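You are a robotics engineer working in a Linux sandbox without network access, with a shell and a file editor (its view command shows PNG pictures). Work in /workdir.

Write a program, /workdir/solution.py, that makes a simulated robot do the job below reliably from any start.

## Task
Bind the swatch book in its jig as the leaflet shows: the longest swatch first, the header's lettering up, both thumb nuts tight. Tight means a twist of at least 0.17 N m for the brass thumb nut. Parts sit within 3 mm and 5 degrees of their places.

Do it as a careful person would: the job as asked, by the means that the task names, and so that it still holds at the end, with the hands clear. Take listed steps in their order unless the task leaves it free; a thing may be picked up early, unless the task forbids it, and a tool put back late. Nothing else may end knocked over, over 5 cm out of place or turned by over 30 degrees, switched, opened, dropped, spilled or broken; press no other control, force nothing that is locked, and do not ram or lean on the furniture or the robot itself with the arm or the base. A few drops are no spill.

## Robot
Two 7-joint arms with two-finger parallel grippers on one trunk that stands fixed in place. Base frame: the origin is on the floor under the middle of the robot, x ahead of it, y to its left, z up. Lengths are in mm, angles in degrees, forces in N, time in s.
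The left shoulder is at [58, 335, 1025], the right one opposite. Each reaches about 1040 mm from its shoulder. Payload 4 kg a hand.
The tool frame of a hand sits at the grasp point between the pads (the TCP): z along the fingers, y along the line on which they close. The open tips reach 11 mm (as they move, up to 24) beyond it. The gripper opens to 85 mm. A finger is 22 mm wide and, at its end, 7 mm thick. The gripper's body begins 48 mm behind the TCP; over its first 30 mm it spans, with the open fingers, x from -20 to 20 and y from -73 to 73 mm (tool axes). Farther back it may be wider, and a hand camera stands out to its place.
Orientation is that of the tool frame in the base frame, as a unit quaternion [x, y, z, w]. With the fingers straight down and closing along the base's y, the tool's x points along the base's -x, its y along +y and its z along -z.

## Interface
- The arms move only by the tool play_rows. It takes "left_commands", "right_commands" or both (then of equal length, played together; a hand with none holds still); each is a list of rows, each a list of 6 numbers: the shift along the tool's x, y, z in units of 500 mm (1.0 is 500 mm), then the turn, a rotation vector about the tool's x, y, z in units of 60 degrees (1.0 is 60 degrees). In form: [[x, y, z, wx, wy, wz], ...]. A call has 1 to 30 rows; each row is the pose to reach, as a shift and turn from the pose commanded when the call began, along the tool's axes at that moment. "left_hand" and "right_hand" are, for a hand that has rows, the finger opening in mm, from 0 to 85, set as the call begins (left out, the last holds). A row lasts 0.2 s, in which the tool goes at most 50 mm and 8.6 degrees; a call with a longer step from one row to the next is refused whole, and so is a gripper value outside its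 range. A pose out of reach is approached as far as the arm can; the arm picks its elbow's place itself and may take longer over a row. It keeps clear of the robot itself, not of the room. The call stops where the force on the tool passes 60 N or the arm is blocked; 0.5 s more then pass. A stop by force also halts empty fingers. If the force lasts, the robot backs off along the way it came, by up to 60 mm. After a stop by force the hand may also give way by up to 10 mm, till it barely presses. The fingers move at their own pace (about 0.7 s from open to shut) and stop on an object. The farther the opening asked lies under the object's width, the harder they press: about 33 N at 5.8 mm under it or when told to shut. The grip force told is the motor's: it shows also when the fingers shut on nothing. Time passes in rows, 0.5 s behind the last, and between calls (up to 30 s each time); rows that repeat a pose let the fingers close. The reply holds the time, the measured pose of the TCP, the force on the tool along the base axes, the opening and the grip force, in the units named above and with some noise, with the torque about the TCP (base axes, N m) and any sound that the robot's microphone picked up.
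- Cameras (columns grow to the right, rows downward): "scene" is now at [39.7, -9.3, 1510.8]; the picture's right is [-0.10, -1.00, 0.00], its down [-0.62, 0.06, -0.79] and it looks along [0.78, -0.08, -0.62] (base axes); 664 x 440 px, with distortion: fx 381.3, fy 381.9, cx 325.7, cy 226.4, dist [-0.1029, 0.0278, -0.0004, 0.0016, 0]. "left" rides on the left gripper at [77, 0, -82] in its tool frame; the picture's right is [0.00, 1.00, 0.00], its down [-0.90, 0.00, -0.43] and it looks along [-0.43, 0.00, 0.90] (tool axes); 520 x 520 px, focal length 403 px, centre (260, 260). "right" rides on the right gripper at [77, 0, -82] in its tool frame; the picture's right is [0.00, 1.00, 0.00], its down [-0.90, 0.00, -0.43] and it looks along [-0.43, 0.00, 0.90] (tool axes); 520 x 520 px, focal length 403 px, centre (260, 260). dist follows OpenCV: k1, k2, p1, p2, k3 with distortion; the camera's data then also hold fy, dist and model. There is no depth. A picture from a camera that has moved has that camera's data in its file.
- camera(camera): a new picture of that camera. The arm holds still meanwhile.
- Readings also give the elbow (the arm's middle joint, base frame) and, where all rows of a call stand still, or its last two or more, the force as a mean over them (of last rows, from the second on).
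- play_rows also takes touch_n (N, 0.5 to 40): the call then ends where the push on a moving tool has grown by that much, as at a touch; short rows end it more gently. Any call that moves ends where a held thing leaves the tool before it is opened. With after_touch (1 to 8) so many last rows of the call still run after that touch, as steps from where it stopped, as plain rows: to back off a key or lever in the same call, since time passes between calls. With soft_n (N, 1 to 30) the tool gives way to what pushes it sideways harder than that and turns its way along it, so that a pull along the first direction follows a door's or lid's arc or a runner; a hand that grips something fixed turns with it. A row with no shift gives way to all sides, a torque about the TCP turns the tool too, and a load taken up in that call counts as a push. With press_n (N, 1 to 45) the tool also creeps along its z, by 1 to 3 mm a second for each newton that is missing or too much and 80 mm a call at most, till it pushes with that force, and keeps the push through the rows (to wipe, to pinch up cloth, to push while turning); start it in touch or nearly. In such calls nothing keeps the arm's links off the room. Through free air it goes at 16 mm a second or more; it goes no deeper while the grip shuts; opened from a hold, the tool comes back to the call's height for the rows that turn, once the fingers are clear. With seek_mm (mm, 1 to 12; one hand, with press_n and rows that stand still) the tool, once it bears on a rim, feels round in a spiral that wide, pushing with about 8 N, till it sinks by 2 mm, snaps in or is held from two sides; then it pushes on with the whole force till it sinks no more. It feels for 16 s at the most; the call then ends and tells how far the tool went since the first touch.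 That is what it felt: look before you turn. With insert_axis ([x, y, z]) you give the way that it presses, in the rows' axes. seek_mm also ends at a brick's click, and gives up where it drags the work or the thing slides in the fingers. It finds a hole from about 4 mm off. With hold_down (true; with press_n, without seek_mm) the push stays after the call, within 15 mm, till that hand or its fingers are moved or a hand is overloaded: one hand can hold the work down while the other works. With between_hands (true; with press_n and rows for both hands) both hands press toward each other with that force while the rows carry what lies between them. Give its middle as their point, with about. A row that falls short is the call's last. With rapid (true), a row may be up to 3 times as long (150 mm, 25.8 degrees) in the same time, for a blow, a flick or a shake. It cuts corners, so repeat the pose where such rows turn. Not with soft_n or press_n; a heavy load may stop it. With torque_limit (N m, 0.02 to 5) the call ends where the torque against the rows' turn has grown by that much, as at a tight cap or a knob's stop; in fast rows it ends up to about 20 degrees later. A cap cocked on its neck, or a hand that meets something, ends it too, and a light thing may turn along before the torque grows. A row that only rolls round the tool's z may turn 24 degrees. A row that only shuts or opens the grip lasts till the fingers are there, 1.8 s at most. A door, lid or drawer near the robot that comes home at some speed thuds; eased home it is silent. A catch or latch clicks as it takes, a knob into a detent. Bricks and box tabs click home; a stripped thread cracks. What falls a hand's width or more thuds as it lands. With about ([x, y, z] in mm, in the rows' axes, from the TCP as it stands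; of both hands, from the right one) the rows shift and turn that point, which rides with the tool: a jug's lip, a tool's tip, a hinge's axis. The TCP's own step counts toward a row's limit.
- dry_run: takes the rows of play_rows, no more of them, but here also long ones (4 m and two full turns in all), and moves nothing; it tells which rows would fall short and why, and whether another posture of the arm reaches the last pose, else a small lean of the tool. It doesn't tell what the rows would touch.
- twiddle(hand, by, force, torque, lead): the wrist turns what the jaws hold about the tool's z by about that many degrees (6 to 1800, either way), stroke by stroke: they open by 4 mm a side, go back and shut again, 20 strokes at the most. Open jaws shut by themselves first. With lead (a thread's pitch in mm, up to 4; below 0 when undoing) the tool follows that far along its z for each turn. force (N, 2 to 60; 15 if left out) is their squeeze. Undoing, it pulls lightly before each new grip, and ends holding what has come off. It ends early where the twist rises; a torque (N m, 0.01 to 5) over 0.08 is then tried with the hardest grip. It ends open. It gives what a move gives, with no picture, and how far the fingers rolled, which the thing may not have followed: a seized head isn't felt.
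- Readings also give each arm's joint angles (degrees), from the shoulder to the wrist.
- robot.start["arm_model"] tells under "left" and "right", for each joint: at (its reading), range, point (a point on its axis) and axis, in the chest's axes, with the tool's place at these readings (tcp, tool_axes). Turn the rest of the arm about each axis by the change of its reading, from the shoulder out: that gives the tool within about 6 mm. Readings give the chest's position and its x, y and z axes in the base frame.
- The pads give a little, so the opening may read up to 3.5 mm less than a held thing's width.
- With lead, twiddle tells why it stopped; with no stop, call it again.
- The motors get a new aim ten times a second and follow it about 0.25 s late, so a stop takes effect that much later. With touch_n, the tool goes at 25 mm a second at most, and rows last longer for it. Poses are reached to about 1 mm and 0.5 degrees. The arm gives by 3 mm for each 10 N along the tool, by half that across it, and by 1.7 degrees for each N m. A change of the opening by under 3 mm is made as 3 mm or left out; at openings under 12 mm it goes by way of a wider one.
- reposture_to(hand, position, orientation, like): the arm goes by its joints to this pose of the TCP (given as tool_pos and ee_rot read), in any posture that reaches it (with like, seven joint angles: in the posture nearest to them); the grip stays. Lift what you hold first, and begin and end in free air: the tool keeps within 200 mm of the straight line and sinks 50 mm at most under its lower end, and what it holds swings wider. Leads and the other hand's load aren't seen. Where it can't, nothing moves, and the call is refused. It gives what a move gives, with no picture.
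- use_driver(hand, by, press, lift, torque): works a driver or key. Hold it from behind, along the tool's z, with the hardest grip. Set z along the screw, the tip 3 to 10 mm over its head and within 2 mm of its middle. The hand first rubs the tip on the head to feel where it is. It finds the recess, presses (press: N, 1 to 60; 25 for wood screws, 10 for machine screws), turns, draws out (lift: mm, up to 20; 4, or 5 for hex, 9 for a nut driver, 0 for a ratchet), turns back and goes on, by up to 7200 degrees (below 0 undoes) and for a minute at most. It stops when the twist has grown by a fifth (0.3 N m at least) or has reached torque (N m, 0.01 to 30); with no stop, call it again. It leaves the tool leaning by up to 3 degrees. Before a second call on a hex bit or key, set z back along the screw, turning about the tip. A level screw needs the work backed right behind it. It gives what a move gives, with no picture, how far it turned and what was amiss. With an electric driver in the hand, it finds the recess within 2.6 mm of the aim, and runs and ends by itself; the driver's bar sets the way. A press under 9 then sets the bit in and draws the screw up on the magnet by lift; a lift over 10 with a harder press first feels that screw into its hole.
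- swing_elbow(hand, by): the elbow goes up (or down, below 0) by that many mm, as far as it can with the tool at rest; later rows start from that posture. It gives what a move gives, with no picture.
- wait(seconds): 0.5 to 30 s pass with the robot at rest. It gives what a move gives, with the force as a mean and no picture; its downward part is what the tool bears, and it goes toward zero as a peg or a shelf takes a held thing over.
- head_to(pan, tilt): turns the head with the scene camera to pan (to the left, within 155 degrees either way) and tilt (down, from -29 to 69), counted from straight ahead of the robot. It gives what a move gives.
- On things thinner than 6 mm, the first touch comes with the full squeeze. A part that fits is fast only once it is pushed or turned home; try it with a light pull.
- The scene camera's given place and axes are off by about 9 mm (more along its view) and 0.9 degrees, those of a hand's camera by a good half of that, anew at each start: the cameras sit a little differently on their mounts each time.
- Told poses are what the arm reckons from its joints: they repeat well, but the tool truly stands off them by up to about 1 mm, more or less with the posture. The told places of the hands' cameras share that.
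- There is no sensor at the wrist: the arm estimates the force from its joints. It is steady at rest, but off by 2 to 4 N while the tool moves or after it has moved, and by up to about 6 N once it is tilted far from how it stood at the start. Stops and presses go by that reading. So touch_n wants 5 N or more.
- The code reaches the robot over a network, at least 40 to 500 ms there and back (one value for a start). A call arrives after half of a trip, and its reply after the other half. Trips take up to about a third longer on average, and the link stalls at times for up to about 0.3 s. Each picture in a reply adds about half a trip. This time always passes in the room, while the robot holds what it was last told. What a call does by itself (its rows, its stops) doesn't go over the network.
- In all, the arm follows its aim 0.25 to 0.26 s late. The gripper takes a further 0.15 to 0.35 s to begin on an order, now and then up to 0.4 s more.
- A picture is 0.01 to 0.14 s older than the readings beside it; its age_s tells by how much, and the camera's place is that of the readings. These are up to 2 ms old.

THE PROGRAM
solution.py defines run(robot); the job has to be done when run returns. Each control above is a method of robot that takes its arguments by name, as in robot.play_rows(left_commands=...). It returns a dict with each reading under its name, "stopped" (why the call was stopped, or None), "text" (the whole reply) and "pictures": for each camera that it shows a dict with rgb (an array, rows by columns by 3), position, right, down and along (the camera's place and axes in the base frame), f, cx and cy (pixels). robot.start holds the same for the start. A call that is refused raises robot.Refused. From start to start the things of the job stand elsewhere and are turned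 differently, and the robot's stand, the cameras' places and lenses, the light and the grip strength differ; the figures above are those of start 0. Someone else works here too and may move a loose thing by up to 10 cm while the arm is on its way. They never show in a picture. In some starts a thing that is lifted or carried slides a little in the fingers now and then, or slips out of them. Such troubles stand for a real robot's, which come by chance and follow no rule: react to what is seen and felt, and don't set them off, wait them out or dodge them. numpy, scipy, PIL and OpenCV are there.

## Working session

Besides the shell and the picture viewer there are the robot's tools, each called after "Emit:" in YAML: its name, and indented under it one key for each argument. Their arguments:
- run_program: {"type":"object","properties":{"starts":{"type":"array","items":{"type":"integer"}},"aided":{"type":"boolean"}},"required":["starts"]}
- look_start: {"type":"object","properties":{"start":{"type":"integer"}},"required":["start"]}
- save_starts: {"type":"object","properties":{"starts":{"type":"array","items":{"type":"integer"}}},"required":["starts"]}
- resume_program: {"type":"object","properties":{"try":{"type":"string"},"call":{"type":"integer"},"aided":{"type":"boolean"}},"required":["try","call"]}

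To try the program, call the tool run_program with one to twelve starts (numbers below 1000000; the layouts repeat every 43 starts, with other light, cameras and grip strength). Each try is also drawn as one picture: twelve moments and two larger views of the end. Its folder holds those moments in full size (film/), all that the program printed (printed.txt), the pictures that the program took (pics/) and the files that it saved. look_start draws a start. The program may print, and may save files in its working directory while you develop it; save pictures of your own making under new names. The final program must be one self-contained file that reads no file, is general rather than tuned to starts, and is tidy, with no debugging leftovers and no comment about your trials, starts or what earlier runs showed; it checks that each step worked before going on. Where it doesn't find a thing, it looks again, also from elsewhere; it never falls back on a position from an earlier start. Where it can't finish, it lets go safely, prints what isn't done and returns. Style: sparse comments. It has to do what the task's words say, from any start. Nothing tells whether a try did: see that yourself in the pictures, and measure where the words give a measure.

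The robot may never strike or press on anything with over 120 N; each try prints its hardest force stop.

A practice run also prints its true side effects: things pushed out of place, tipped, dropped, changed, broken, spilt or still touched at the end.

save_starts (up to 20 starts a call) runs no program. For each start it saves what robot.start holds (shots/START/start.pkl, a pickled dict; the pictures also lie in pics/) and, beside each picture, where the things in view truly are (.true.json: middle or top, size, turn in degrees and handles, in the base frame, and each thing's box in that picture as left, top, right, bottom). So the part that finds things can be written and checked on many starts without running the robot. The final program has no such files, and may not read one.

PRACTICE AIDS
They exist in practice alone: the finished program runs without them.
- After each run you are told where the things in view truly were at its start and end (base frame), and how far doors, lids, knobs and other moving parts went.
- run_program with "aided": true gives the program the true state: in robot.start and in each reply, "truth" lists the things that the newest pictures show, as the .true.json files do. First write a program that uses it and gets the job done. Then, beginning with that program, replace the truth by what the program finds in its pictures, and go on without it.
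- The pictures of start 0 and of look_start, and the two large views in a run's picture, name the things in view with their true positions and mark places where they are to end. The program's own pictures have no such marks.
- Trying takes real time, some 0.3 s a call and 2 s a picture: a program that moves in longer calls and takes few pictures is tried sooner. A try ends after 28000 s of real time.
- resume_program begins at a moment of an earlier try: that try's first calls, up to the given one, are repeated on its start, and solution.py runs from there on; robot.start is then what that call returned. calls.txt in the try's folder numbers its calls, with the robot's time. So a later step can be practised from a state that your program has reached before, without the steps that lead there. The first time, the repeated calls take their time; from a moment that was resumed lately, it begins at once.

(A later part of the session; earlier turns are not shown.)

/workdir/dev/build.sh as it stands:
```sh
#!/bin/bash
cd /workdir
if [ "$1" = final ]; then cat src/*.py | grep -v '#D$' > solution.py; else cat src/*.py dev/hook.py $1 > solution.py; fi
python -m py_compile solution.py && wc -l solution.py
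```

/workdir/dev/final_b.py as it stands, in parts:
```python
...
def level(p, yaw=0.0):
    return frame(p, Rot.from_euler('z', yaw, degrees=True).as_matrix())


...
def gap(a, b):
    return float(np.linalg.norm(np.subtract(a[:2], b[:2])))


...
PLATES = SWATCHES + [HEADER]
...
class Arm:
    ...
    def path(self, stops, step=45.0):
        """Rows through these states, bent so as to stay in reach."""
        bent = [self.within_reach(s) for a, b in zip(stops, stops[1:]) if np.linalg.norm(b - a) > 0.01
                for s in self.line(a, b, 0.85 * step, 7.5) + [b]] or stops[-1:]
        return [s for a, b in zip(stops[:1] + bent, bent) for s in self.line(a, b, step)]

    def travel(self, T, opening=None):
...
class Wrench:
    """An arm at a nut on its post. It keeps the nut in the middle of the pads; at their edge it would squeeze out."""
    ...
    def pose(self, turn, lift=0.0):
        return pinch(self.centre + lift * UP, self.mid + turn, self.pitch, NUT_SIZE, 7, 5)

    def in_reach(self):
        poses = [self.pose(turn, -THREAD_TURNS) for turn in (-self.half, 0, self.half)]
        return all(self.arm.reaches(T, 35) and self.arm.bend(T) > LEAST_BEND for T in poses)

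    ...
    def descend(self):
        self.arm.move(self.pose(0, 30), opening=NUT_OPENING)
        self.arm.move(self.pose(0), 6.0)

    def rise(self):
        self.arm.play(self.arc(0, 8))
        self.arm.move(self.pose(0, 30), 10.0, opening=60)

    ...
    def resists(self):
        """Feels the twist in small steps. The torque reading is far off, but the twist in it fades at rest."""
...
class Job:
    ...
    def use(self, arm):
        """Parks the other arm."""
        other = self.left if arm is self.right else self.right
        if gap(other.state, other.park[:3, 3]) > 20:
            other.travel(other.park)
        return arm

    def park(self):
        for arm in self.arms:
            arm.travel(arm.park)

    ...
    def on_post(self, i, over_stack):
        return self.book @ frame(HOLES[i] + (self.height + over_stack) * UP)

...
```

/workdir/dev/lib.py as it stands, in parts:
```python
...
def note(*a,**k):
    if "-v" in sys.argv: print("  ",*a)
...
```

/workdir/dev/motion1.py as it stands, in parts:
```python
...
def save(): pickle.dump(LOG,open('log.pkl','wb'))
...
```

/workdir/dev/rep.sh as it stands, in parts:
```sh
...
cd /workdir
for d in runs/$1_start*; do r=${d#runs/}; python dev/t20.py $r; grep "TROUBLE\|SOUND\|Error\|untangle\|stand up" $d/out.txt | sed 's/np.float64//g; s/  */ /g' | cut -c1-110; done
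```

```bash
cd /workdir && for r in 026_start45 027_start45 029_start2 030_start2 031_start45 032_start18 034_start45 035_start45 036_start45 041_start51 045_start22 046_start29 047_start24; do echo "## $r"; grep -v "SOUND\|swing\|swung" runs/$r/out.txt | sed 's/np.float64//g; s/  */ /g' | cut -c1-260 | head -24; done
```

```text
## 026_start45
28 t837 push: 22.80 -1/0.0/0.6 -2/0.0/2.1 -3/0.0/3.5 -4/0.0/4.7 -5/0.0/6.1 -6/0.0/7.5 -7/-0.1/8.9 -8/-0.1/10.1 -9/-0.1/11.6 -10/-0.3/12.4 -11/-1.1/12.9 -12/-2.2/13.6 -13/-3.1/13.5 -14/-3.8/13.7 -15/-4.5/13.5
38 t847 push: 22.20 -3/-0.1/3.9 -6/-0.1/7.5 -9/-0.1/11.6 -12/-1.9/13.5 -15/-4.3/13.1
161 t1036 limits: 38 [(0.1, 3), (0.15, 2), (0.2, 1), (0.25, 0), (0.3, 0)] [(-90.0, 788.0), (112.0, 800.0), (-29.0, 800.0)]
306 t1289 limits: 14 [(0.25, 5), (0.3, 4), (0.35, 5), (0.4, 1), (0.5, 0), (0.6, 0)] [(-91.0, 788.0), (102.0, 800.0), (-29.0, 800.0)]
## 027_start45
46 t859 relax: 15 6 [-0.01 -0. -0. -0. ] [0.03 0.02 0.01 0.01] first [-0.05 -0.02 0. 0.02 -0.04 0.01 0.01 0.02] end [ 0.07 0. -0.01 -0.04 -0.04 -0.07 0.09 -0.02] (-90.0, 788.0)
110 t944 relax: 15 6 [0.08 0.02 0.02 0.01] [0.04 0.04 0.04 0.04] first [0.03 0.1 0.11 0.01 0.12 0.08 0.15 0.09 0.1 0.07 0.01 0.05] end [-0.16 -0.1 0.06 0. 0.03 0.01 -0.3 -0.11 -0.16 0.07 0.06 -0.16] (-90.0, 788.0)
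174 t1028 relax: 15 6 [ 0.08 0.03 0.01 -0.01] [0.04 0.02 0.03 0.03] first [0.04 0.05 0.08 0.03 0.05 0.1 0.08 0.08 0.1 0.18 0.14 0.07] end [ 0.06 -0.01 0.02 0.1 0.18 0.17 -0.01 -0.01 -0.29 -0.16 -0.14 -0.07] (-90.0, 788.0)
238 t1114 relax: 0 6 [0.08 0.04 0.03 0.01] [0.05 0.04 0.04 0.02] first [0. 0.06 0.09 0.08 0.12 0.16 0.11 0.01 0.09 0.12 0.01 0.16] end [ 0.05 0.12 0.18 0.06 0.07 -0.04 0.11 0.2 0.06 0.15 0.22 0.15] (-91.0, 788.0)
272 t1161 relax: 15 16 [0.08 0.02 0. 0.01] [0.05 0.03 0.06 0.04] first [0.04 0.02 0.14 0.16 0.04 0.08] end [ 0.06 -0.08 0.13 0. 0.04 0. ] (-91.0, 788.0)
## 029_start2
2 t0 c: [678.04 -24.05 801.9 ]
3 t0 start: 96.00 [0. 0. 0.] 25.00 38.10 [0.7, 1.1, 0.4] None [('walnu', 678.0, -55.0, 788.0, -90.0), ('brass', 679.0, -26.0, 800.0, -57.0)]
4 t537 stop: right ['stopped in row 13 (right hand): the held thing left the tool; the commanded pose is now the measured one']
4 t537 text: [-23.2, 29.6, 15.0, 70.4, -7.7, 81.0, 7.9] | left_elbow: [250.2, 418.1, 1389.9] | right_tool_pos: [683.7, -27.1, 827.9] | right_ee_rot: [0.991, -0.026, 0.135, 0.0] | right_contact_force: [2.6, 1.0, -1.7] | right_moment: [-0.03, 0.19, 0.1] | right_
5 t537 whole: -3.00 [0. 0. 0.] 14.80 0.70 [2.6, 1.0, -1.7] stopped in row 13 (right hand): the held thing left the tool; the commanded pose is now the measured one [('walnu', 670.0, -55.0, 794.0, -90.0), ('brass', 668.0, -26.0, 806.0, -64.0)]
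6 t537 pic: [v1]
8 t538 open: -3.00 [-0.7 1.1 0. ] 38.20 0.00 [1.5, 0.6, -2.7] None [('walnu', 680.0, -55.0, 788.0, -90.0), ('brass', 680.0, -26.0, 800.0, -64.0)]
11 t542 shut: 96.00 [-0.05 0.1 0.15] 25.00 38.00 [3.8, 0.9, -0.2] None [('walnu', 678.0, -55.0, 788.0, -89.0), ('brass', 678.0, -26.0, 800.0, -63.0)]
13 t544 part: 76.00 [-0.02 2.61 1. ] 24.60 37.30 [2.7, 2.8, -0.5] None [('walnu', 677.0, -55.0, 789.0, -89.0), ('brass', 678.0, -26.0, 800.0, -67.0)]
15 t545 part: 56.00 [1.27 4.56 2.5 ] 24.60 34.20 [7.0, 7.0, 0.5] None [('walnu', 676.0, -56.0, 790.0, -89.0), ('brass', 676.0, -26.0, 802.0, -69.0)]
17 t547 part: 36.00 [0.98 0.64 1.6 ] 25.00 37.40 [3.3, 1.3, 2.0] None [('walnu', 675.0, -56.0, 791.0, -90.0), ('brass', 675.0, -26.0, 802.0, -69.0)]
19 t548 part: 16.00 [ 2.22 -0.65 2.6 ] 24.60 34.50 [6.0, -1.1, 1.7] None [('walnu', 674.0, -56.0, 791.0, -90.0), ('brass', 674.0, -26.0, 803.0, -70.0)]
20 t550 stop: right ['stopped in row 3 (right hand): the held thing left the tool; the commanded pose is now the measured one']
21 t550 part: -4.00 [0. 0. 0.] 12.10 0.90 [1.7, -0.5, 0.5] stopped in row 3 (right hand): the held thing left the tool; the commanded pose is now the measured one [('walnu', 670.0, -55.0, 794.0, -90.0), ('brass', 668.0, -26.0, 806.0, -71.0)]
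23 t551 part: -24.00 [ 4.54 -3.91 8.1 ] 16.00 3.60 [6.1, -5.0, 8.7] None [('walnu', 669.0, -53.0, 797.0, -91.0), ('brass', 668.0, -24.0, 806.0, -77.0)]
25 t552 part: -44.00 [ 5.91 -4.2 8.5 ] 15.60 2.10 [10.4, -5.3, 8.7] None [('walnu', 670.0, -50.0, 799.0, -92.0), ('brass', 669.0, -20.0, 807.0, -85.0)]
27 t555 open: -44.00 [ 7.31 -7.7 7.7 ] 38.20 0.00 [1.9, -0.2, -1.3] None [('walnu', 678.0, -53.0, 788.0, -90.0), ('brass', 679.0, -24.0, 800.0, -82.0)]
30 t559 shut: 96.00 [0. 0.1 0.1] 25.00 36.10 [1.8, 0.5, 0.7] None [('walnu', 678.0, -53.0, 788.0, -90.0), ('brass', 678.0, -24.0, 800.0, -82.0)]
32 t561 part: 76.00 [-0.62 0.61 -0.5 ] 25.00 35.70 [2.0, 2.2, 0.4] None [('walnu', 677.0, -53.0, 789.0, -90.0), ('brass', 678.0, -24.0, 800.0, -82.0)]
34 t562 part: 56.00 [-0.33 -0.34 -1. ] 25.00 36.70 [2.0, -0.6, -0.8] None [('walnu', 678.0, -53.0, 788.0, -90.0), ('brass', 678.0, -24.0, 800.0, -82.0)]
36 t563 part: 36.00 [-0.42 -0.26 -0.8 ] 25.00 35.40 [1.7, -1.2, -0.4] None [('walnu', 678.0, -53.0, 788.0, -90.0), ('brass', 678.0, -24.0, 800.0, -82.0)]
38 t564 part: 16.00 [ 0.32 -0.35 -0.7 ] 24.60 35.90 [1.8, 0.0, -0.4] None [('walnu', 679.0, -53.0, 788.0, -91.0), ('brass', 680.0, -24.0, 800.0, -83.0)]
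40 t566 part: -4.00 [-0.19 0.27 -0.6 ] 24.60 35.40 [1.3, 0.2, -0.2] None [('walnu', 680.0, -53.0, 788.0, -91.0), ('brass', 681.0, -24.0, 800.0, -83.0)]
42 t567 part: -24.00 [-0.46 1.29 -0.3 ] 25.00 35.70 [0.7, 3.4, -0.6] None [('walnu', 680.0, -53.0, 788.0, -91.0), ('brass', 681.0, -24.0, 800.0, -84.0)]
## 030_start2
15 t545 pic: [v1]
17 t547 try: 15 0 (0, 0) [-2 0 0] F[ 3 0 -1] w25 [-2 0 0] F[ 3 -3 -2] w25 [0 2 0] F[ 1 1 -2] w25 [1 0 1] F[ 0 2 -2] w25 [ 1. 0. 0. -60.]
29 t559 pic: [v2]
31 t560 try: 15 0 (0, 0) [-2 0 0] F[3 1 0] w25 [-2 0 0] F[ 3 -2 -1] w25 [-1 2 0] F[ 3 -1 -1] w25 [1 0 0] F[ 0 0 -2] w25 [ 1. 0. 0. -61.]
44 t575 try: 15 0 (2, 0) [0 0 0] F[1 0 0] w25 [-1 1 1] F[ 0 0 -3] w25 [1 2 1] F[ 1 2 -2] w25 [1 1 0] F[ 3 1 -2] w25 [ 1. 1. 0. -63.]
57 t588 try: 15 0 (0, -2) [-1 1 0] F[-1 2 0] w25 [1 1 0] F[ 0 -1 -1] w25 [1 1 0] F[-1 1 -1] w25 [0 0 0] F[ 3 4 -2] w25 [ 0. 0. 0. -63.]
70 t603 try: 15 0 (4, -2) [2 0 0] F[-1 2 -1] w25 [2 0 0] F[ 2 2 -1] w25 [2 0 1] F[-1 0 -1] w25 [1 1 0] F[ 0 0 -2] w25 [ 1. 1. 0. -65.]
83 t617 try: 15 0 (2, 2) [0 1 0] F[2 0 0] w25 [-1 2 0] F[ 2 -1 -1] w25 [-1 3 0] F[ 1 -4 -1] w25 [-1 3 0] F[-1 -6 0] w25 [ -1. 3. 0. -66.]
96 t631 try: 15 0 (2, -4) [1 2 0] F[-1 1 -1] w25 [2 2 0] F[-2 2 -1] w25 [2 0 0] F[ 1 3 -2] w25 [0 0 0] F[ 2 3 -3] w25 [ 0. 0. 0. -68.]
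108 t645 pic: [v3]
110 t647 try: 25 0 (0, 0) [-2 0 0] F[3 2 0] w25 [-2 0 0] F[ 1 -2 0] w25 [0 2 0] F[ 0 -2 -3] w25 [1 0 0] F[ 1 1 -2] w25 [ 1. 0. 0. -70.]
123 t661 try: 25 0 (4, -2) [1 0 0] F[-1 2 0] w25 [1 0 0] F[ 1 0 -2] w25 [1 0 0] F[ 0 -1 -1] w25 [1 0 0] F[ 0 -2 -2] w25 [ 1. 0. 0. -71.]
135 t674 pic: [v4]
137 t676 try: 35 0 (0, 0) [-2 1 0] F[1 2 0] w25 [-2 1 0] F[ 4 -1 -2] w25 [1 2 0] F[ 0 -2 -2] w25 [1 2 0] F[-4 1 6] w14 [ 1. 2. 0. -72.]
150 t691 try: 35 0 (4, -2) [2 1 0] F[ 0 4 -1] w25 [1 0 0] F[ 0 3 -2] w25 [1 0 0] F[ 1 1 -2] w25 [1 0 0] F[-1 -2 -2] w25 [ 1. 0. 0. -76.]
## 031_start45
31 t855 free: 0.011+-0.004 151.00
45 t876 slow 10deg: [-173.0, 141.0, 131.0, 121.0, 120.0, 116.0, 114.0, 113.0] 22.50
63 t900 flicks: [114.0, 112.0, 111.0, 112.0, 111.0, 111.0]
78 t943 slow 20deg/6s: [111.0, 110.0, 109.0, 108.0, 107.0, 106.0]
107 t999 fade3: 0.078+-0.014 104.00
132 t1048 fade2: 0.091+-0.013 103.00
153 t1089 fade5: 0.106+-0.015 102.00
## 032_start18
31 t700 free: 0.163+-0.030 -40.00
45 t721 slow 10deg: [-29.0, -40.0, -41.0, -42.0, -43.0, -43.0, -44.0, -44.0] 43.90
63 t746 flicks: [-44.0, -44.0, -45.0, -44.0, -45.0, -46.0]
78 t789 slow 20deg/6s: [-46.0, -47.0, -49.0, -51.0, -53.0, -54.0]
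107 t845 fade3: 0.201+-0.032 -56.00
132 t894 fade2: 0.155+-0.025 -58.00
153 t935 fade5: 0.094+-0.016 -60.00
## 034_start45
8 t816 seated: (117.0, [680.0, -83.0, 800.0])
14 t826 pressed: 18 6 [-1.2 -1.5 7.3] 17.60 (117.0, [680.0, -83.0, 800.0])
41 t875 turned: [117.0, 117.0, 116.0] -0.002+-0.005 [-1.1 -1.3 5.5] 18.00 (116.0, [680.0, -83.0, 800.0])
42 t875 pic: [v1]
47 t884 pressed: 18 10 [-0.6 -1.1 13.2] 18.00 (116.0, [680.0, -83.0, 800.0])
74 t933 turned: [115.0, 113.0, 113.0] 0.012+-0.009 [-1.5 0.9 14.3] 18.00 (109.0, [679.0, -82.0, 800.0])
75 t933 pic: [v2]
80 t942 pressed: 18 12 [-3. 0.4 13.7] 18.00 (109.0, [679.0, -82.0, 800.0])
107 t991 turned: [109.0, 108.0, 108.0] 0.014+-0.006 [ 0.5 3.3 12.6] 18.00 (104.0, [679.0, -82.0, 800.0])
108 t991 pic: [v3]
110 t994 end: (104.0, [679.0, -82.0, 800.0])
## 035_start45
8 t816 seated: (117.0, [680.0, -83.0, 800.0])
14 t828 pressed: 16 20 [-6.8 -4.8 26.3] [ 0.22 -0.31 -1.06] 16.40 (117.0, [681.0, -83.0, 800.0])
23 t839 stop: right ['stopped in row 5 (right hand): the held thing left the tool; the commanded pose is now the measured one']
Traceback (most recent call last):
 File "solution.py", line 1634, in run
 try: _run(_N['robot'])
 ~~~~^^^^^^^^^^^^^
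 File "solution.py", line 1659, in _run
 arm.play([top(30-10*k-2*j,d,w,p) for j in range(1,6)],free=False); m.append(arm.read('moment')[2]); o.append(yaw()[0])
 ~~~~~~~~^^^^^^^^^^^^^^^^^^^^^^^^^^^^^^^^^^^^^^^^^^^^^^^^^^^^^^^^^
 File "solution.py", line 692, in play
 raise Trouble(stopped)
<run_path>.Trouble: stopped in row 5 (right hand): the held thing left the tool; the commanded pose is now the measured one
## 036_start45
8 t816 seated: (117.0, [679.0, -83.0, 800.0])
27 t883 speed: 2.50 9.00 [117.0, 112.0, 108.0] 22.80 [680.0, -83.0, 800.0]
53 t959 speed: 5 7.00 [108.0, 106.0, 105.0, 103.0, 101.0] 22.50 [680.0, -83.0, 800.0]
95 t1058 speed: 10 5.00 [101.0, 101.0, 100.0, 99.0, 99.0, 98.0, 98.0, 97.0, 96.0] 23.00 [681.0, -83.0, 800.0]
177 t1207 speed: 20 4.00 [96.0, 96.0, 96.0, 96.0, 95.0, 95.0, 95.0, 95.0, 94.0, 94.0, 94.0, 94.0, 93.0, 93.0, 93.0, 93.0, 92.0] 22.30 [680.0, -83.0, 800.0]
203 t1284 speed: 5 3.00 [92.0, 92.0, 91.0, 90.0, 89.0] 22.90 [680.0, -83.0, 800.0]
221 t1351 speed: 2.50 2.00 [89.0, 88.0, 87.0] 23.40 [680.0, -83.0, 800.0]
263 t1450 speed: 10 3.00 [87.0, 86.0, 86.0, 86.0, 85.0, 85.0, 85.0, 84.0, 84.0] 22.90 [680.0, -83.0, 800.0]
## 041_start51
0 t0 start: [ 473.7 266.3 1068.4 -179.89 -0. 0. ] [138.8, -44.9, 81.6, 86.4, 44.9, 98.5, 127.8]
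1 t9 here: ok [-37.0, 44.3, -94.6, 83.6, 44.8, 97.7, 128.1] [ 473.2 266.2 1068.1 -179.89 -0.23 0.11] head pan, tilt: [7.9, 51.0]
2 t18 back: ok [139.0, -45.0, 81.6, 86.5, 45.1, 98.5, 127.3] [ 473.6 265.8 1067.9 -179.66 -0. -0.11] head pan, tilt: [7.9, 51.0]
5 t38 back: ok [146.9, -20.8, 124.3, 86.2, 17.1, 82.0, 156.8] [ 473.7 266.7 1068.6 -180. -0. 0.23] head pan, tilt: [7.9, 51.0]
8 t48 park: [127.9, -31.8, 147.7, 71.1, 16.7, 81.6, -8.5]
9 t56 park: ok [-47.1, 32.1, -28.4, 69.5, 15.2, 81.7, -9.6] [ 500.2 600.7 1030.6 29.8 0.23 0.41] head pan, tilt: [7.9, 51.0]
10 t65 back: ok [124.7, -33.0, 141.4, 71.3, 20.2, 82.3, -11.2] [ 499.8 600.8 1030.8 29.91 0.06 0.22] head pan, tilt: [7.9, 51.0]
11 t67 at: 450 1080 [132.5, -18.7, 131.6, 84.4, 14.0, 83.1, -10.9]
12 t76 near: ok [-41.0, 19.7, -44.1, 82.1, 13.7, 83.5, -12.6] [ 472.3 403.2 1080.2 9.76 0.23 -0.02] head pan, tilt: [7.9, 51.0]
13 t84 back: ok [132.4, -18.3, 132.2, 84.7, 13.3, 82.6, -10.4] [ 472.5 403.6 1079.8 9.98 0.44 -0.27] head pan, tilt: [7.9, 51.0]
14 t86 at: 400 1100 [131.9, -18.7, 131.6, 80.5, 14.1, 87.1, -9.5]
15 t94 near: ok [-41.4, 20.1, -44.5, 77.9, 14.3, 87.9, -11.9] [ 472.6 413.8 1100.4 10.1 -0.2 0.36] head pan, tilt: [7.9, 51.0]
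16 t103 back: ok [128.3, -20.3, 125.3, 80.5, 16.5, 87.7, -12.0] [ 472.4 414.2 1099.8 9.98 -0.23 0.02] head pan, tilt: [7.9, 51.0]
17 t104 at: 380 1130 [127.8, -20.2, 124.2, 75.1, 16.7, 93.2, -11.0]
18 t113 near: ok [-44.5, 21.1, -50.2, 72.5, 16.5, 93.6, -12.6] [ 471.8 419.4 1130.4 9.87 -0.08 0.35] head pan, tilt: [7.9, 51.0]
19 t121 back: ok [125.3, -21.7, 118.7, 75.3, 19.2, 93.7, -13.8] [ 471.4 419.5 1130.3 10.33 0.02 0.23] head pan, tilt: [7.9, 51.0]
## 045_start22
4 t859 yaw: -66.00
6 t865 hold: 44.20 24.50 [0.06, -0.25, -0.01]
8 t869 step: 24 -67.00 [-0.54, -0.36, 0.18] [-0.9, 2.1, -1.4] 24.80 44.70 0.70
10 t873 step: 18 -68.00 [-0.07, -0.27, 0.14] [-0.7, 1.3, -1.8] 24.80 44.70 0.78
12 t877 step: 12 -69.00 [-0.22, -0.24, 0.08] [-1.4, 3.2, -1.6] 24.80 44.70 0.57
14 t880 step: 6 -69.00 [-0.27, -0.22, 0.29] [-1.0, 0.6, -0.1] 24.80 44.80 0.76
16 t884 step: 0 -70.00 [0.01, -0.29, 0.33] [-0.7, 3.0, -0.9] 24.80 45.30 0.96
18 t888 step: -6 -71.00 [-0.22, -0.65, 0.35] [-3.2, 0.8, -1.4] 24.80 44.70 0.74
20 t892 step: -12 -72.00 [-0.32, -0.3, 0.2] [-1.3, 3.8, -0.8] 24.80 45.20 0.83
22 t896 step: -18 -72.00 [-0.4, -0.27, 0.1] [-1.3, 1.8, -0.3] 24.80 44.80 0.48
24 t900 step: -24 -78.00 [-0.31, -0.39, 0.14] [-2.6, 3.4, -1.3] 24.80 45.00 0.37
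26 t904 step: -30 -80.00 [-0.35, -0.52, 0.24] [-2.7, 0.9, 0.0] 24.50 44.90 0.50
28 t906 open: -80.00 [-0.36, -0.5, 0.03]
30 t911 hold: 41.30 24.80 [-0.39, -0.33, -0.13]
32 t915 step: 24 -80.00 [-0.28, -0.11, 0.1] [-0.5, 0.5, -1.6] 24.80 42.00 0.46
34 t919 step: 18 -80.00 [-0.38, -0.43, -0.15] [-1.9, 1.9, -1.0] 24.80 40.60 0.47
36 t923 step: 12 -81.00 [-0.12, -0.26, 0.11] [-0.3, 0.0, -0.6] 24.80 40.40 0.46
38 t927 step: 6 -81.00 [-0.48, -0.25, 0.17] [-1.3, 3.8, -2.1] 24.80 39.90 0.55
40 t931 step: 0 -81.00 [-0.31, -0.04, 0.07] [0.1, 1.4, -1.0] 24.80 40.40 0.60
42 t935 step: -6 -81.00 [-0.56, -0.2, 0.15] [-0.3, 2.9, -1.5] 24.80 40.30 0.40
44 t938 step: -12 -82.00 [-0.43, -0.21, 0.27] [-1.1, 2.3, -1.2] 24.80 40.50 0.82
46 t942 step: -18 -83.00 [-0.33, -0.21, 0.19] [0.0, 2.6, -0.8] 24.80 41.60 0.71
48 t947 step: -24 -83.00 [-0.5, -0.14, 0.17] [-0.9, 1.9, -2.1] 24.80 41.40 0.35
50 t950 step: -30 -83.00 [-0.15, -0.3, 0.17] [-1.8, 0.6, 0.3] 24.80 41.60 0.50
## 046_start29
7 t1454 nuts: [[781.0, 74.0, 800.0], [780.0, 17.0, 800.0]]
10 t1462 nut: 0 -170.00
36 t1488 turn: 1 0.30 [(-170, 0.32), (-170, 0.24), (-171, 0.1), (-171, 0.11), (-171, -0.07), (-171, 0.16), (-171, 0.24), (-172, 0.2), (-172, -0.2), (-172, -0.09)] -172.00 -0.24
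60 t1513 turn: -1 -0.26 [(-170, -0.21), (-170, -0.26), (-169, -0.15), (-169, -0.21), (-169, -0.19), (-168, -0.17), (-168, -0.12), (-167, -0.06), (-167, -0.22), (-166, -0.11)] -166.00 0.16
65 t1520 nut: 1 49.00
91 t1546 turn: 1 0.16 [(49, 0.08), (49, 0.15), (48, -0.03), (48, 0.0), (48, 0.16), (48, -0.03), (47, 0.02), (47, 0.07), (47, 0.0), (47, 0.11)] 47.00 -0.02
115 t1568 turn: -1 0.02 [(48, -0.22), (49, -0.3), (49, -0.12), (50, -0.1), (50, -0.25), (51, -0.35), (51, 0.1), (51, -0.15), (52, -0.06), (52, -0.01)] 52.00 0.00
## 047_start24
7 t1237 nuts: [[731.0, -75.0, 800.0], [730.0, -132.0, 800.0]]
10 t1243 nut: 0 -117.00
36 t1269 turn: 1 -0.06 [(-117, 0.36), (-118, 0.41), (-118, 0.33), (-119, 0.43), (-119, 0.53), (-120, 0.24), (-120, 0.26), (-120, 0.16), (-121, 0.32), (-121, 0.31)] -121.00 0.02
60 t1292 turn: -1 0.03 [(-120, 0.03), (-119, -0.31), (-118, -0.15), (-117, -0.18), (-116, -0.18), (-116, -0.08), (-115, -0.17), (-114, -0.09), (-113, -0.25), (-113, -0.05)] -113.00 0.02
65 t1298 nut: 1 -61.00
91 t1324 turn: 1 -0.06 [(-62, 0.32), (-63, 0.33), (-63, 0.18), (-63, 0.24), (-64, 0.3), (-64, 0.53), (-64, 0.51), (-65, 0.39), (-65, 0.32), (-66, 0.34)] -66.00 0.03
115 t1347 turn: -1 0.06 [(-64, -0.17), (-63, -0.26), (-62, -0.16), (-62, -0.06), (-61, -0.12), (-60, -0.31), (-59, -0.29), (-58, 0.08), (-58, -0.06), (-57, -0.11)] -57.00 0.06
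```

```bash
cd /workdir && cat > dev/t53.py <<'E'
import sys,glob,numpy as np,cv2,os
from PIL import Image
ims=[]
for d in sorted(glob.glob(f'/workdir/runs/{sys.argv[1]}_start*')):
    F=sorted(glob.glob(d+'/pics/*.png'),key=lambda x:int(os.path.basename(x).split('_')[0])); N=[int(os.path.basename(x).split('_')[0]) for x in F]
    f=[F[i+1] for i in range(len(F)-1) if N[i+1]-N[i]>100]
    print(d.split('/')[-1],len(F),[os.path.basename(x) for x in f],'surveys/pics',sum(n<N[F.index(f[0])] for n in N) if f else '')
    if not f: continue
    im=np.array(Image.open(f[0]).convert('RGB'))[40:440,60:460].copy()
    cv2.putText(im,d.split('start')[-1],(5,25),0,0.8,(255,255,255),2); ims.append(im)
while len(ims)%4: ims.append(0*ims[0])
Image.fromarray(np.vstack([np.hstack(ims[i:i+4]) for i in range(0,len(ims),4)])).save('/tmp/m.png')
E
python dev/t53.py 058; tail -3 runs/058_start134/calls.txt
cat > dev/x_second.py <<'E'
def _run(robot):
    st=dict(robot.start); st.update(robot.wait(seconds=0.5)); st['pictures']={s:robot.camera(camera=s)['pictures'][s] for s in ('left','right')}; robot.start=st
    job=Job(robot)
    for a in job.arms: a.floor=852
    job.park(); robot.head_to(pan=0,tilt=45); robot.camera(camera='scene')
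    nuts=sorted((t['centre'] for t in robot.truth if 'brass' in t['name']),key=lambda c:-c[1]); note('nuts',nuts)
    job.stack=list(PLATES); job.capped=[0,1]; job.book=level([*np.mean(nuts,0)[:2],760],90)
    for i in (0,1):
      for arm in job.arms:
        seat=job.on_post(i,9)[:3,3]
        W=[w for w in (Wrench(arm,seat,p,30) for p in (15,20,25,30)) if w.in_reach()]
        if not W: note('unreachable',i,arm.side); continue
        w=W[0]; w.to_go=0; c=w.seat
        def yaw():
            robot.camera(camera=arm.side); t=min([(gap(t['centre'],c),t['yaw'],t['centre']) for t in robot.truth if 'brass' in t['name']]); return t[1:]
        job.use(arm).travel(w.pose(0,30),60); y=yaw(); w.seat[:2]=y[1][:2]; note('nut',i,arm.side,w.pitch,y); w.descend()
        for k in range(2): w.resists(); note('yaw',yaw())
        w.rise()
E
dev/build.sh dev/x_second.py
```

```text
058_start117 70 ['511_left.png', '790_left.png'] surveys/pics 54
058_start126 78 ['558_right.png', '793_right.png'] surveys/pics 68
058_start129 98 ['668_left.png', '916_left.png'] surveys/pics 87
058_start130 61 ['474_left.png', '688_right.png'] surveys/pics 51
058_start131 61 ['462_right.png', '693_right.png'] surveys/pics 50
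058_start132 61 ['476_left.png', '710_left.png'] surveys/pics 50
058_start133 73 ['514_left.png', '736_right.png'] surveys/pics 63
058_start134 60 ['519_left.png', '760_right.png'] surveys/pics 50
058_start135 61 ['460_left.png', '701_left.png'] surveys/pics 50
058_start136 64 ['486_right.png', '713_right.png'] surveys/pics 53
058_start137 112 ['611_left.png', '851_left.png'] surveys/pics 102
058_start138 60 ['456_left.png', '681_right.png'] surveys/pics 50
706 1523.6 s swing_elbow
707 1527.0 s play_rows
708 1530.4 s play_rows
1792 solution.py
```

View /tmp/m.png

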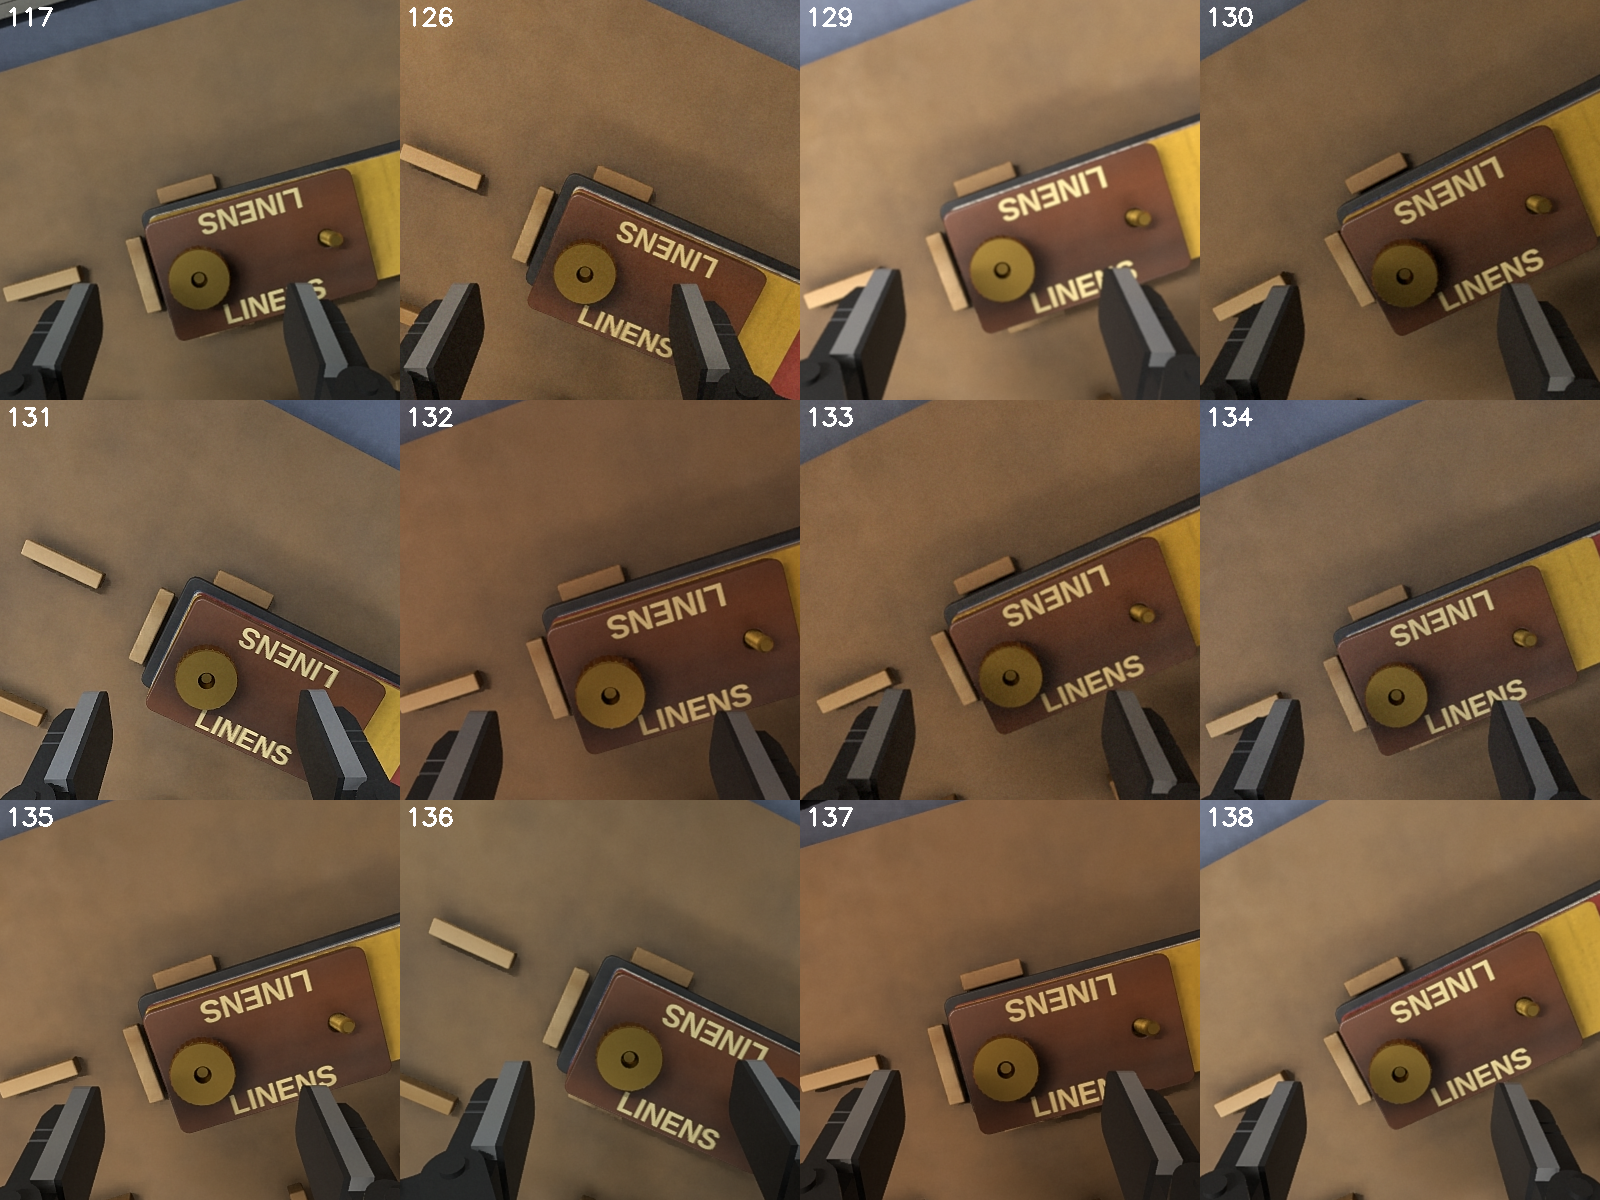

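Emit:
resume_program:
  try: "058_start134"
  call: 708
  aided: true

```text
start 134: the program ran to its end; ended at 2214 s after 324 calls; force stops 0; side effects: none; picture: runs/059_start134/film.png
truly, at the start (base frame, mm): blue linen swatch middle [750.0, 195.0, 763.0], turned 180.0 degrees; cream linen swatch middle [750.0, -265.0, 763.0], turned 180.0 degrees; red linen swatch middle [750.0, 105.0, 763.0], turned 180.0 degrees; yellow linen swatch middle [750.0, -355.0, 763.0], turned 180.0 degrees; walnut header middle [670.0, -30.0, 764.0], turned -90.0 degrees; brass thumb nut middle [640.0, 118.0, 759.0], turned 127.0 degrees; brass thumb nut middle [654.0, -383.0, 759.0], turned 8.0 degrees; binding jig middle [750.0, -80.0, 750.0], turned -90.0 degrees; swatch book back middle [780.0, -80.0, 778.0], turned -90.0 degrees
truly, at the end (base frame, mm): blue linen swatch middle [780.0, -71.0, 763.0], turned -91.0 degrees; cream linen swatch middle [780.0, -54.0, 769.0], turned -91.0 degrees; red linen swatch middle [780.0, -36.0, 775.0], turned -91.0 degrees; yellow linen swatch middle [781.0, -19.0, 781.0], turned -90.0 degrees; walnut header middle [781.0, -4.0, 788.0], turned -91.0 degrees; brass thumb nut middle [781.0, 25.0, 800.0], turned 98.0 degrees; brass thumb nut middle [781.0, -32.0, 800.0], turned -60.0 degrees; swatch book back middle [780.0, -80.0, 778.0], turned -91.0 degrees; binding jig middle [750.0, -80.0, 750.0], turned -90.0 degrees; swatch book leaflet middle [1046.0, -85.0, 873.0], turned -92.0 degrees; tape measure middle [1014.0, 218.0, 773.0], turned -94.0 degrees; yellow air stapler magazine slide middle [415.0, 818.0, 762.0], slid to 0.0 (shut 0.0, open 110.0); yellow air stapler middle [433.0, 881.0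, 762.0], turned -82.0 degrees; blue-striped screwdriver middle [702.0, 926.0, 755.0], turned 25.0 degrees; pliers middle [1058.0, 306.0, 748.0], turned 1.0 degrees
truly, parts that move: yellow air stapler magazine slide slides from 0 (shut) to 110 (open) mm: 0 at the start, 0 to 0 on the way, 0 at the end
```

```bash
cd /workdir && cp dev/final_b.py solution.py && grep -v "SOUND\|swing\|swung" runs/059_start134/out.txt | cut -c1-150
```

```text
7 t1537 nuts: [[781.0, 26.0, 800.0], [781.0, -31.0, 800.0]]
10 t1544 nut: 0 left 15 (118.0, [781.0, 26.0, 800.0])
45 t1619 twist: 9.88 24.80 0.40 48.20
47 t1621 yaw: (111.0, [781.0, 25.0, 800.0])
80 t1693 twist: 9.88 24.80 0.40 49.00
82 t1695 yaw: (106.0, [781.0, 25.0, 800.0])
90 t1714 nut: 0 right 20 (106.0, [781.0, 25.0, 800.0])
125 t1790 twist: 9.90 24.80 0.40 49.00
127 t1791 yaw: (102.0, [781.0, 25.0, 800.0])
160 t1865 twist: 9.70 24.40 0.29 49.20
162 t1867 yaw: (97.0, [781.0, 24.0, 800.0])
170 t1886 nut: 1 left 20 (-42.0, [781.0, -33.0, 800.0])
205 t1962 twist: 9.88 24.80 0.38 49.00
207 t1964 yaw: (-47.0, [781.0, -33.0, 800.0])
240 t2038 twist: 9.88 24.80 0.33 49.10
242 t2040 yaw: (-52.0, [781.0, -32.0, 800.0])
250 t2059 nut: 1 right 15 (-52.0, [781.0, -32.0, 800.0])
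285 t2134 twist: 9.84 24.80 0.44 48.70
287 t2136 yaw: (-56.0, [781.0, -33.0, 800.0])
320 t2208 twist: 8.18 24.80 0.32 49.10
322 t2210 yaw: (-60.0, [781.0, -32.0, 800.0])
```

```bash
cd /workdir && grep -v "SOUND\|swing\|swung" runs/044_start22/out.txt | sed 's/np.float64//g; s/  */ /g' | cut -c1-200; grep -i "crack\|strip" runs/*/out.txt runs/*/printed.txt | head; grep -h "twist:" runs/0[3-5]*/out.txt | awk '$4<11.9 {print $4,$7,$6}' | sort -n | tr '\n' ';'; cat runs/019*/printed.txt | tr '\n' ';'; ls -la --time-style=full-iso runs/059_start134 | head -8
```

```text
2 t0 set: [730.62 125.58 800.11] -16.95 [727.4 129. 819.2 -46.97 15.14 0.06]
4 t710 yaw: (-48.0, [731.0, 124.0, 800.0])
14 t745 slow: 0 43.10 [-52.0, -55.0] (-55.0, [731.0, 125.0, 800.0])
24 t780 slow: 1 43.80 [-59.0, -61.0] (-61.0, [731.0, 125.0, 800.0])
57 t856 twist: 10.62 24.80 0.33 45.00
59 t857 yaw: (-66.0, [731.0, 124.0, 800.0])
69 t892 slow: 2 45.00 [-89.0, -118.0] (-119.0, [731.0, 124.0, 800.0])
79 t929 slow: 3 44.70 [-123.0, -123.0] (-123.0, [731.0, 124.0, 800.0])
89 t963 slow: 4 44.90 [-123.0, -124.0] (-124.0, [731.0, 124.0, 800.0])
122 t1040 twist: 10.76 24.50 0.18 44.90
124 t1042 yaw: (-124.0, [731.0, 123.0, 800.0])
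134 t1076 slow: 5 44.50 [-124.0, -124.0] (-124.0, [731.0, 124.0, 800.0])
144 t1111 slow: 6 44.60 [-125.0, -125.0] (-125.0, [731.0, 125.0, 800.0])
154 t1145 slow: 7 44.70 [-125.0, -125.0] (-125.0, [731.0, 125.0, 800.0])
164 t1180 slow: 8 45.10 [-125.0, -126.0] (-126.0, [731.0, 125.0, 800.0])
197 t1256 twist: 10.62 24.50 0.26 44.50
199 t1257 yaw: (-126.0, [731.0, 124.0, 800.0])
5.64 34.60 0.25;5.64 34.70 0.15;5.64 35.60 0.21;5.64 37.60 0.18;5.71 28.00 0.20;5.71 28.20 0.21;5.72 32.30 0.19;5.72 32.90 0.14;5.72 33.60 0.20;5.72 34.30 0.19;6.17 36.50 0.34;6.19 39.10 0.12;6.20 36.60 0.33;6.20 43.20 0.39;6.62 44.10 0.42;6.93 43.40 0.45;7.14 29.50 0.15;7.14 29.70 0.18;7.52 29.90 0.19;7.52 31.10 0.22;7.67 29.60 0.13;7.67 30.80 0.14;7.86 30.80 0.21;7.86 33.90 0.19;8.18 49.10 0.32;8.60 34.10 0.20;8.60 34.40 0.27;9.70 49.20 0.29;9.84 48.70 0.44;9.88 48.20 0.40;9.88 49.00 0.38;9.88 49.00 0.40;9.88 49.10 0.33;9.90 49.00 0.40;9.98 39.90 0.23;10.05 37.30 0.27;10.17 38.40 0.25;10.17 38.80 0.44;10.42 36.90 0.25;10.42 38.50 0.32;10.44 39.00 0.27;10.47 38.50 0.38;10.53 35.40 0.36;10.53 36.30 0.35;10.53 37.30 0.53;10.53 38.70 0.36;10.56 37.30 0.44;10.56 38.90 0.39;10.61 36.80 0.33;10.61 38.20 0.31;10.62 44.50 0.26;10.62 45.00 0.33;10.63 38.90 0.18;10.63 39.00 0.36;10.66 37.00 0.36;10.66 37.70 0.41;10.66 37.80 0.26;10.66 39.20 0.25;10.76 44.90 0.18;11.65 39.10 0.46;11.65 39.70 0.51;11.70 39.80 0.28;11.70 39.90 0.31;11.76 39.60 0.36;11.82 39.20 0.39;11.85 39.40 0.35;11.85 39.40 0.51;11.85 40.00 0.55;28.0 25.7;29.7 30.2;20.4 21.3;27.7 19.9;35.2 35.6;30.2 41.8;34.2 30.8;22.2 20.4;13.4 16.4;32.8 32.2;32.0 30.8;43.2 42.4;total 1516
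drwxr-xr-x   4 agent agent    4096 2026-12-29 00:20:36.069185774 +0000 .
drwxr-xr-x 209 agent agent   12288 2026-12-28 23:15:19.989361640 +0000 ..
-rw-r--r--   1 agent agent   21672 1970-01-01 00:00:00.000000000 +0000 calls.txt
drwxr-xr-x   2 agent agent    4096 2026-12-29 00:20:36.021185776 +0000 film
-rw-r--r--   1 agent agent 1410327 1970-01-01 00:00:00.000000000 +0000 film.png
-rw-r--r--   1 agent agent    1771 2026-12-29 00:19:55.525187594 +0000 out.txt
drwxr-xr-x   2 agent agent    4096 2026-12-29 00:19:55.507791925 +0000 pics
```

```bash
cd /workdir && for d in runs/019*; do s=${d#*start}; echo "$s: $(cat $d/printed.txt) | $(grep -h 'twist:' runs/0[2-5]*_start$s/out.txt 2>/dev/null | awk '{print $NF"/"$(NF-1)}' | tr '\n' ' ' | cut -c1-100)"; done; grep -H "twist:" runs/0[2-5]*/out.txt | awk '{split($1,a,"/"); k=a[2]; if($4>11.9){s[k]+=$NF;n[k]++; t[k]+=$(NF-1)}} END{for(k in s) printf "%s %.1f %.2f\n",k,s[k]/n[k],t[k]/n[k]}' | sort -k2 -n | head -40 | tr '\n' ';'; grep -h "hold against" runs/0[45]*/printed.txt | awk '{print $11,$13}' | tr '\n' ';'
```

```text
1: 28.0 25.7 | 
11: 29.7 30.2 | 
12: 20.4 21.3 | 25.60/0.10 25.50/0.10 25.90/0.17 26.30/0.06 25.60/0.15 25.60/0.12 25.70/0.24 25.80/0.24 25.70/0.18 2
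16: 27.7 19.9 | 
18: 35.2 35.6 | 
19: 30.2 41.8 | 30.80/0.21 33.90/0.19 30.80/0.14 29.60/0.13 
2: 34.2 30.8 | 38.90/0.22 38.00/0.15 38.40/0.18 38.70/0.18 38.40/0.20 33.70/0.13 34.40/0.13 38.40/0.14 37.60/0.04 3
3: 22.2 20.4 | 
45: 13.4 16.4 | 23.10/0.12 22.30/0.12 22.60/0.16 22.80/0.19 22.90/0.20 23.10/0.18 22.60/0.16 22.40/0.17 22.40/0.14 2
5: 32.8 32.2 | 
7: 32.0 30.8 | 
8: 43.2 42.4 | 54.60/0.31 54.00/0.26 33.80/0.17 32.70/0.14 32.70/0.23 34.40/0.12 36.50/0.10 37.10/0.12 36.30/0.08 3
028_start45 22.6 0.15;033_start45 22.7 0.13;038_start45 22.9 0.20;043_start29 24.8 0.14;028_start12 25.9 0.17;042_start53 27.9 0.20;043_start21 28.8 0.29;043_start30 29.8 0.24;043_start26 31.1 0.21;038_start46 31.7 0.22;043_start23 32.0 0.27;043_start27 32.0 0.21;033_start0 32.7 0.23;043_start20 32.9 0.18;042_start57 33.5 0.28;039_start48 33.7 0.23;052_start470 35.8 0.25;039_start49 36.6 0.26;043_start25 36.6 0.35;052_start642 37.2 0.34;039_start52 37.6 0.36;043_start28 38.5 0.40;042_start44 38.6 0.32;042_start56 38.7 0.34;039_start54 38.8 0.41;042_start59 39.4 0.48;042_start60 39.9 0.33;0.32 0.31;0.35 0.32;0.20 0.20;0.34 0.34;0.26 0.30;0.23 0.25;0.43 0.43;0.29 0.33;0.14 0.22;0.32 0.26;0.27 0.21;0.29 0.24;0.49 0.45;0.34 0.37;0.17 0.25;0.20 0.22;0.40 0.39;0.13 0.15;0.27 0.22;0.26 0.33;0.38 0.44;0.26 0.26;0.40 0.31;0.34 0.37;0.31 0.45;0.29 0.39;0.23 0.25;0.25 0.27;0.28 0.35;0.17 0.21;0.25 0.25;0.28 0.32;0.45 0.42;0.34 0.35;0.34 0.29;0.33 0.25;0.33 0.30;0.28 0.37;0.36 0.31;0.36 0.34;0.25 0.27;0.17 0.33;0.29 0.22;0.31 0.27;0.31 0.26;0.22 0.31;
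```

```bash
cd /workdir && cat > dev/t54.py <<'E'
import sys,glob,numpy as np,cv2,os
from PIL import Image
d='/workdir/runs/'+sys.argv[1]; a,b=int(sys.argv[2]),int(sys.argv[3]); S=int(sys.argv[4]) if len(sys.argv)>4 else 160
F=sorted(glob.glob(d+'/pics/*.png'),key=lambda x:int(os.path.basename(x).split('_')[0]))[a:b]
ims=[]
for k,f in enumerate(F):
    im=cv2.resize(np.array(Image.open(f).convert('RGB')),(S,S),interpolation=cv2.INTER_AREA)
    cv2.putText(im,f'{a+k}:'+os.path.basename(f)[:5],(3,12),0,0.4,(255,255,255),1); ims.append(im)
C=1600//S
while len(ims)%C: ims.append(0*ims[0])
Image.fromarray(np.vstack([np.hstack(ims[i:i+C]) for i in range(0,len(ims),C)])).save(sys.argv[5] if len(sys.argv)>5 else '/tmp/m.png')
E
python dev/t54.py 058_start137 15 105 160 /tmp/m.png; python dev/t54.py 058_start129 15 95 160 /tmp/m2.png
```

```text
(no output)
```

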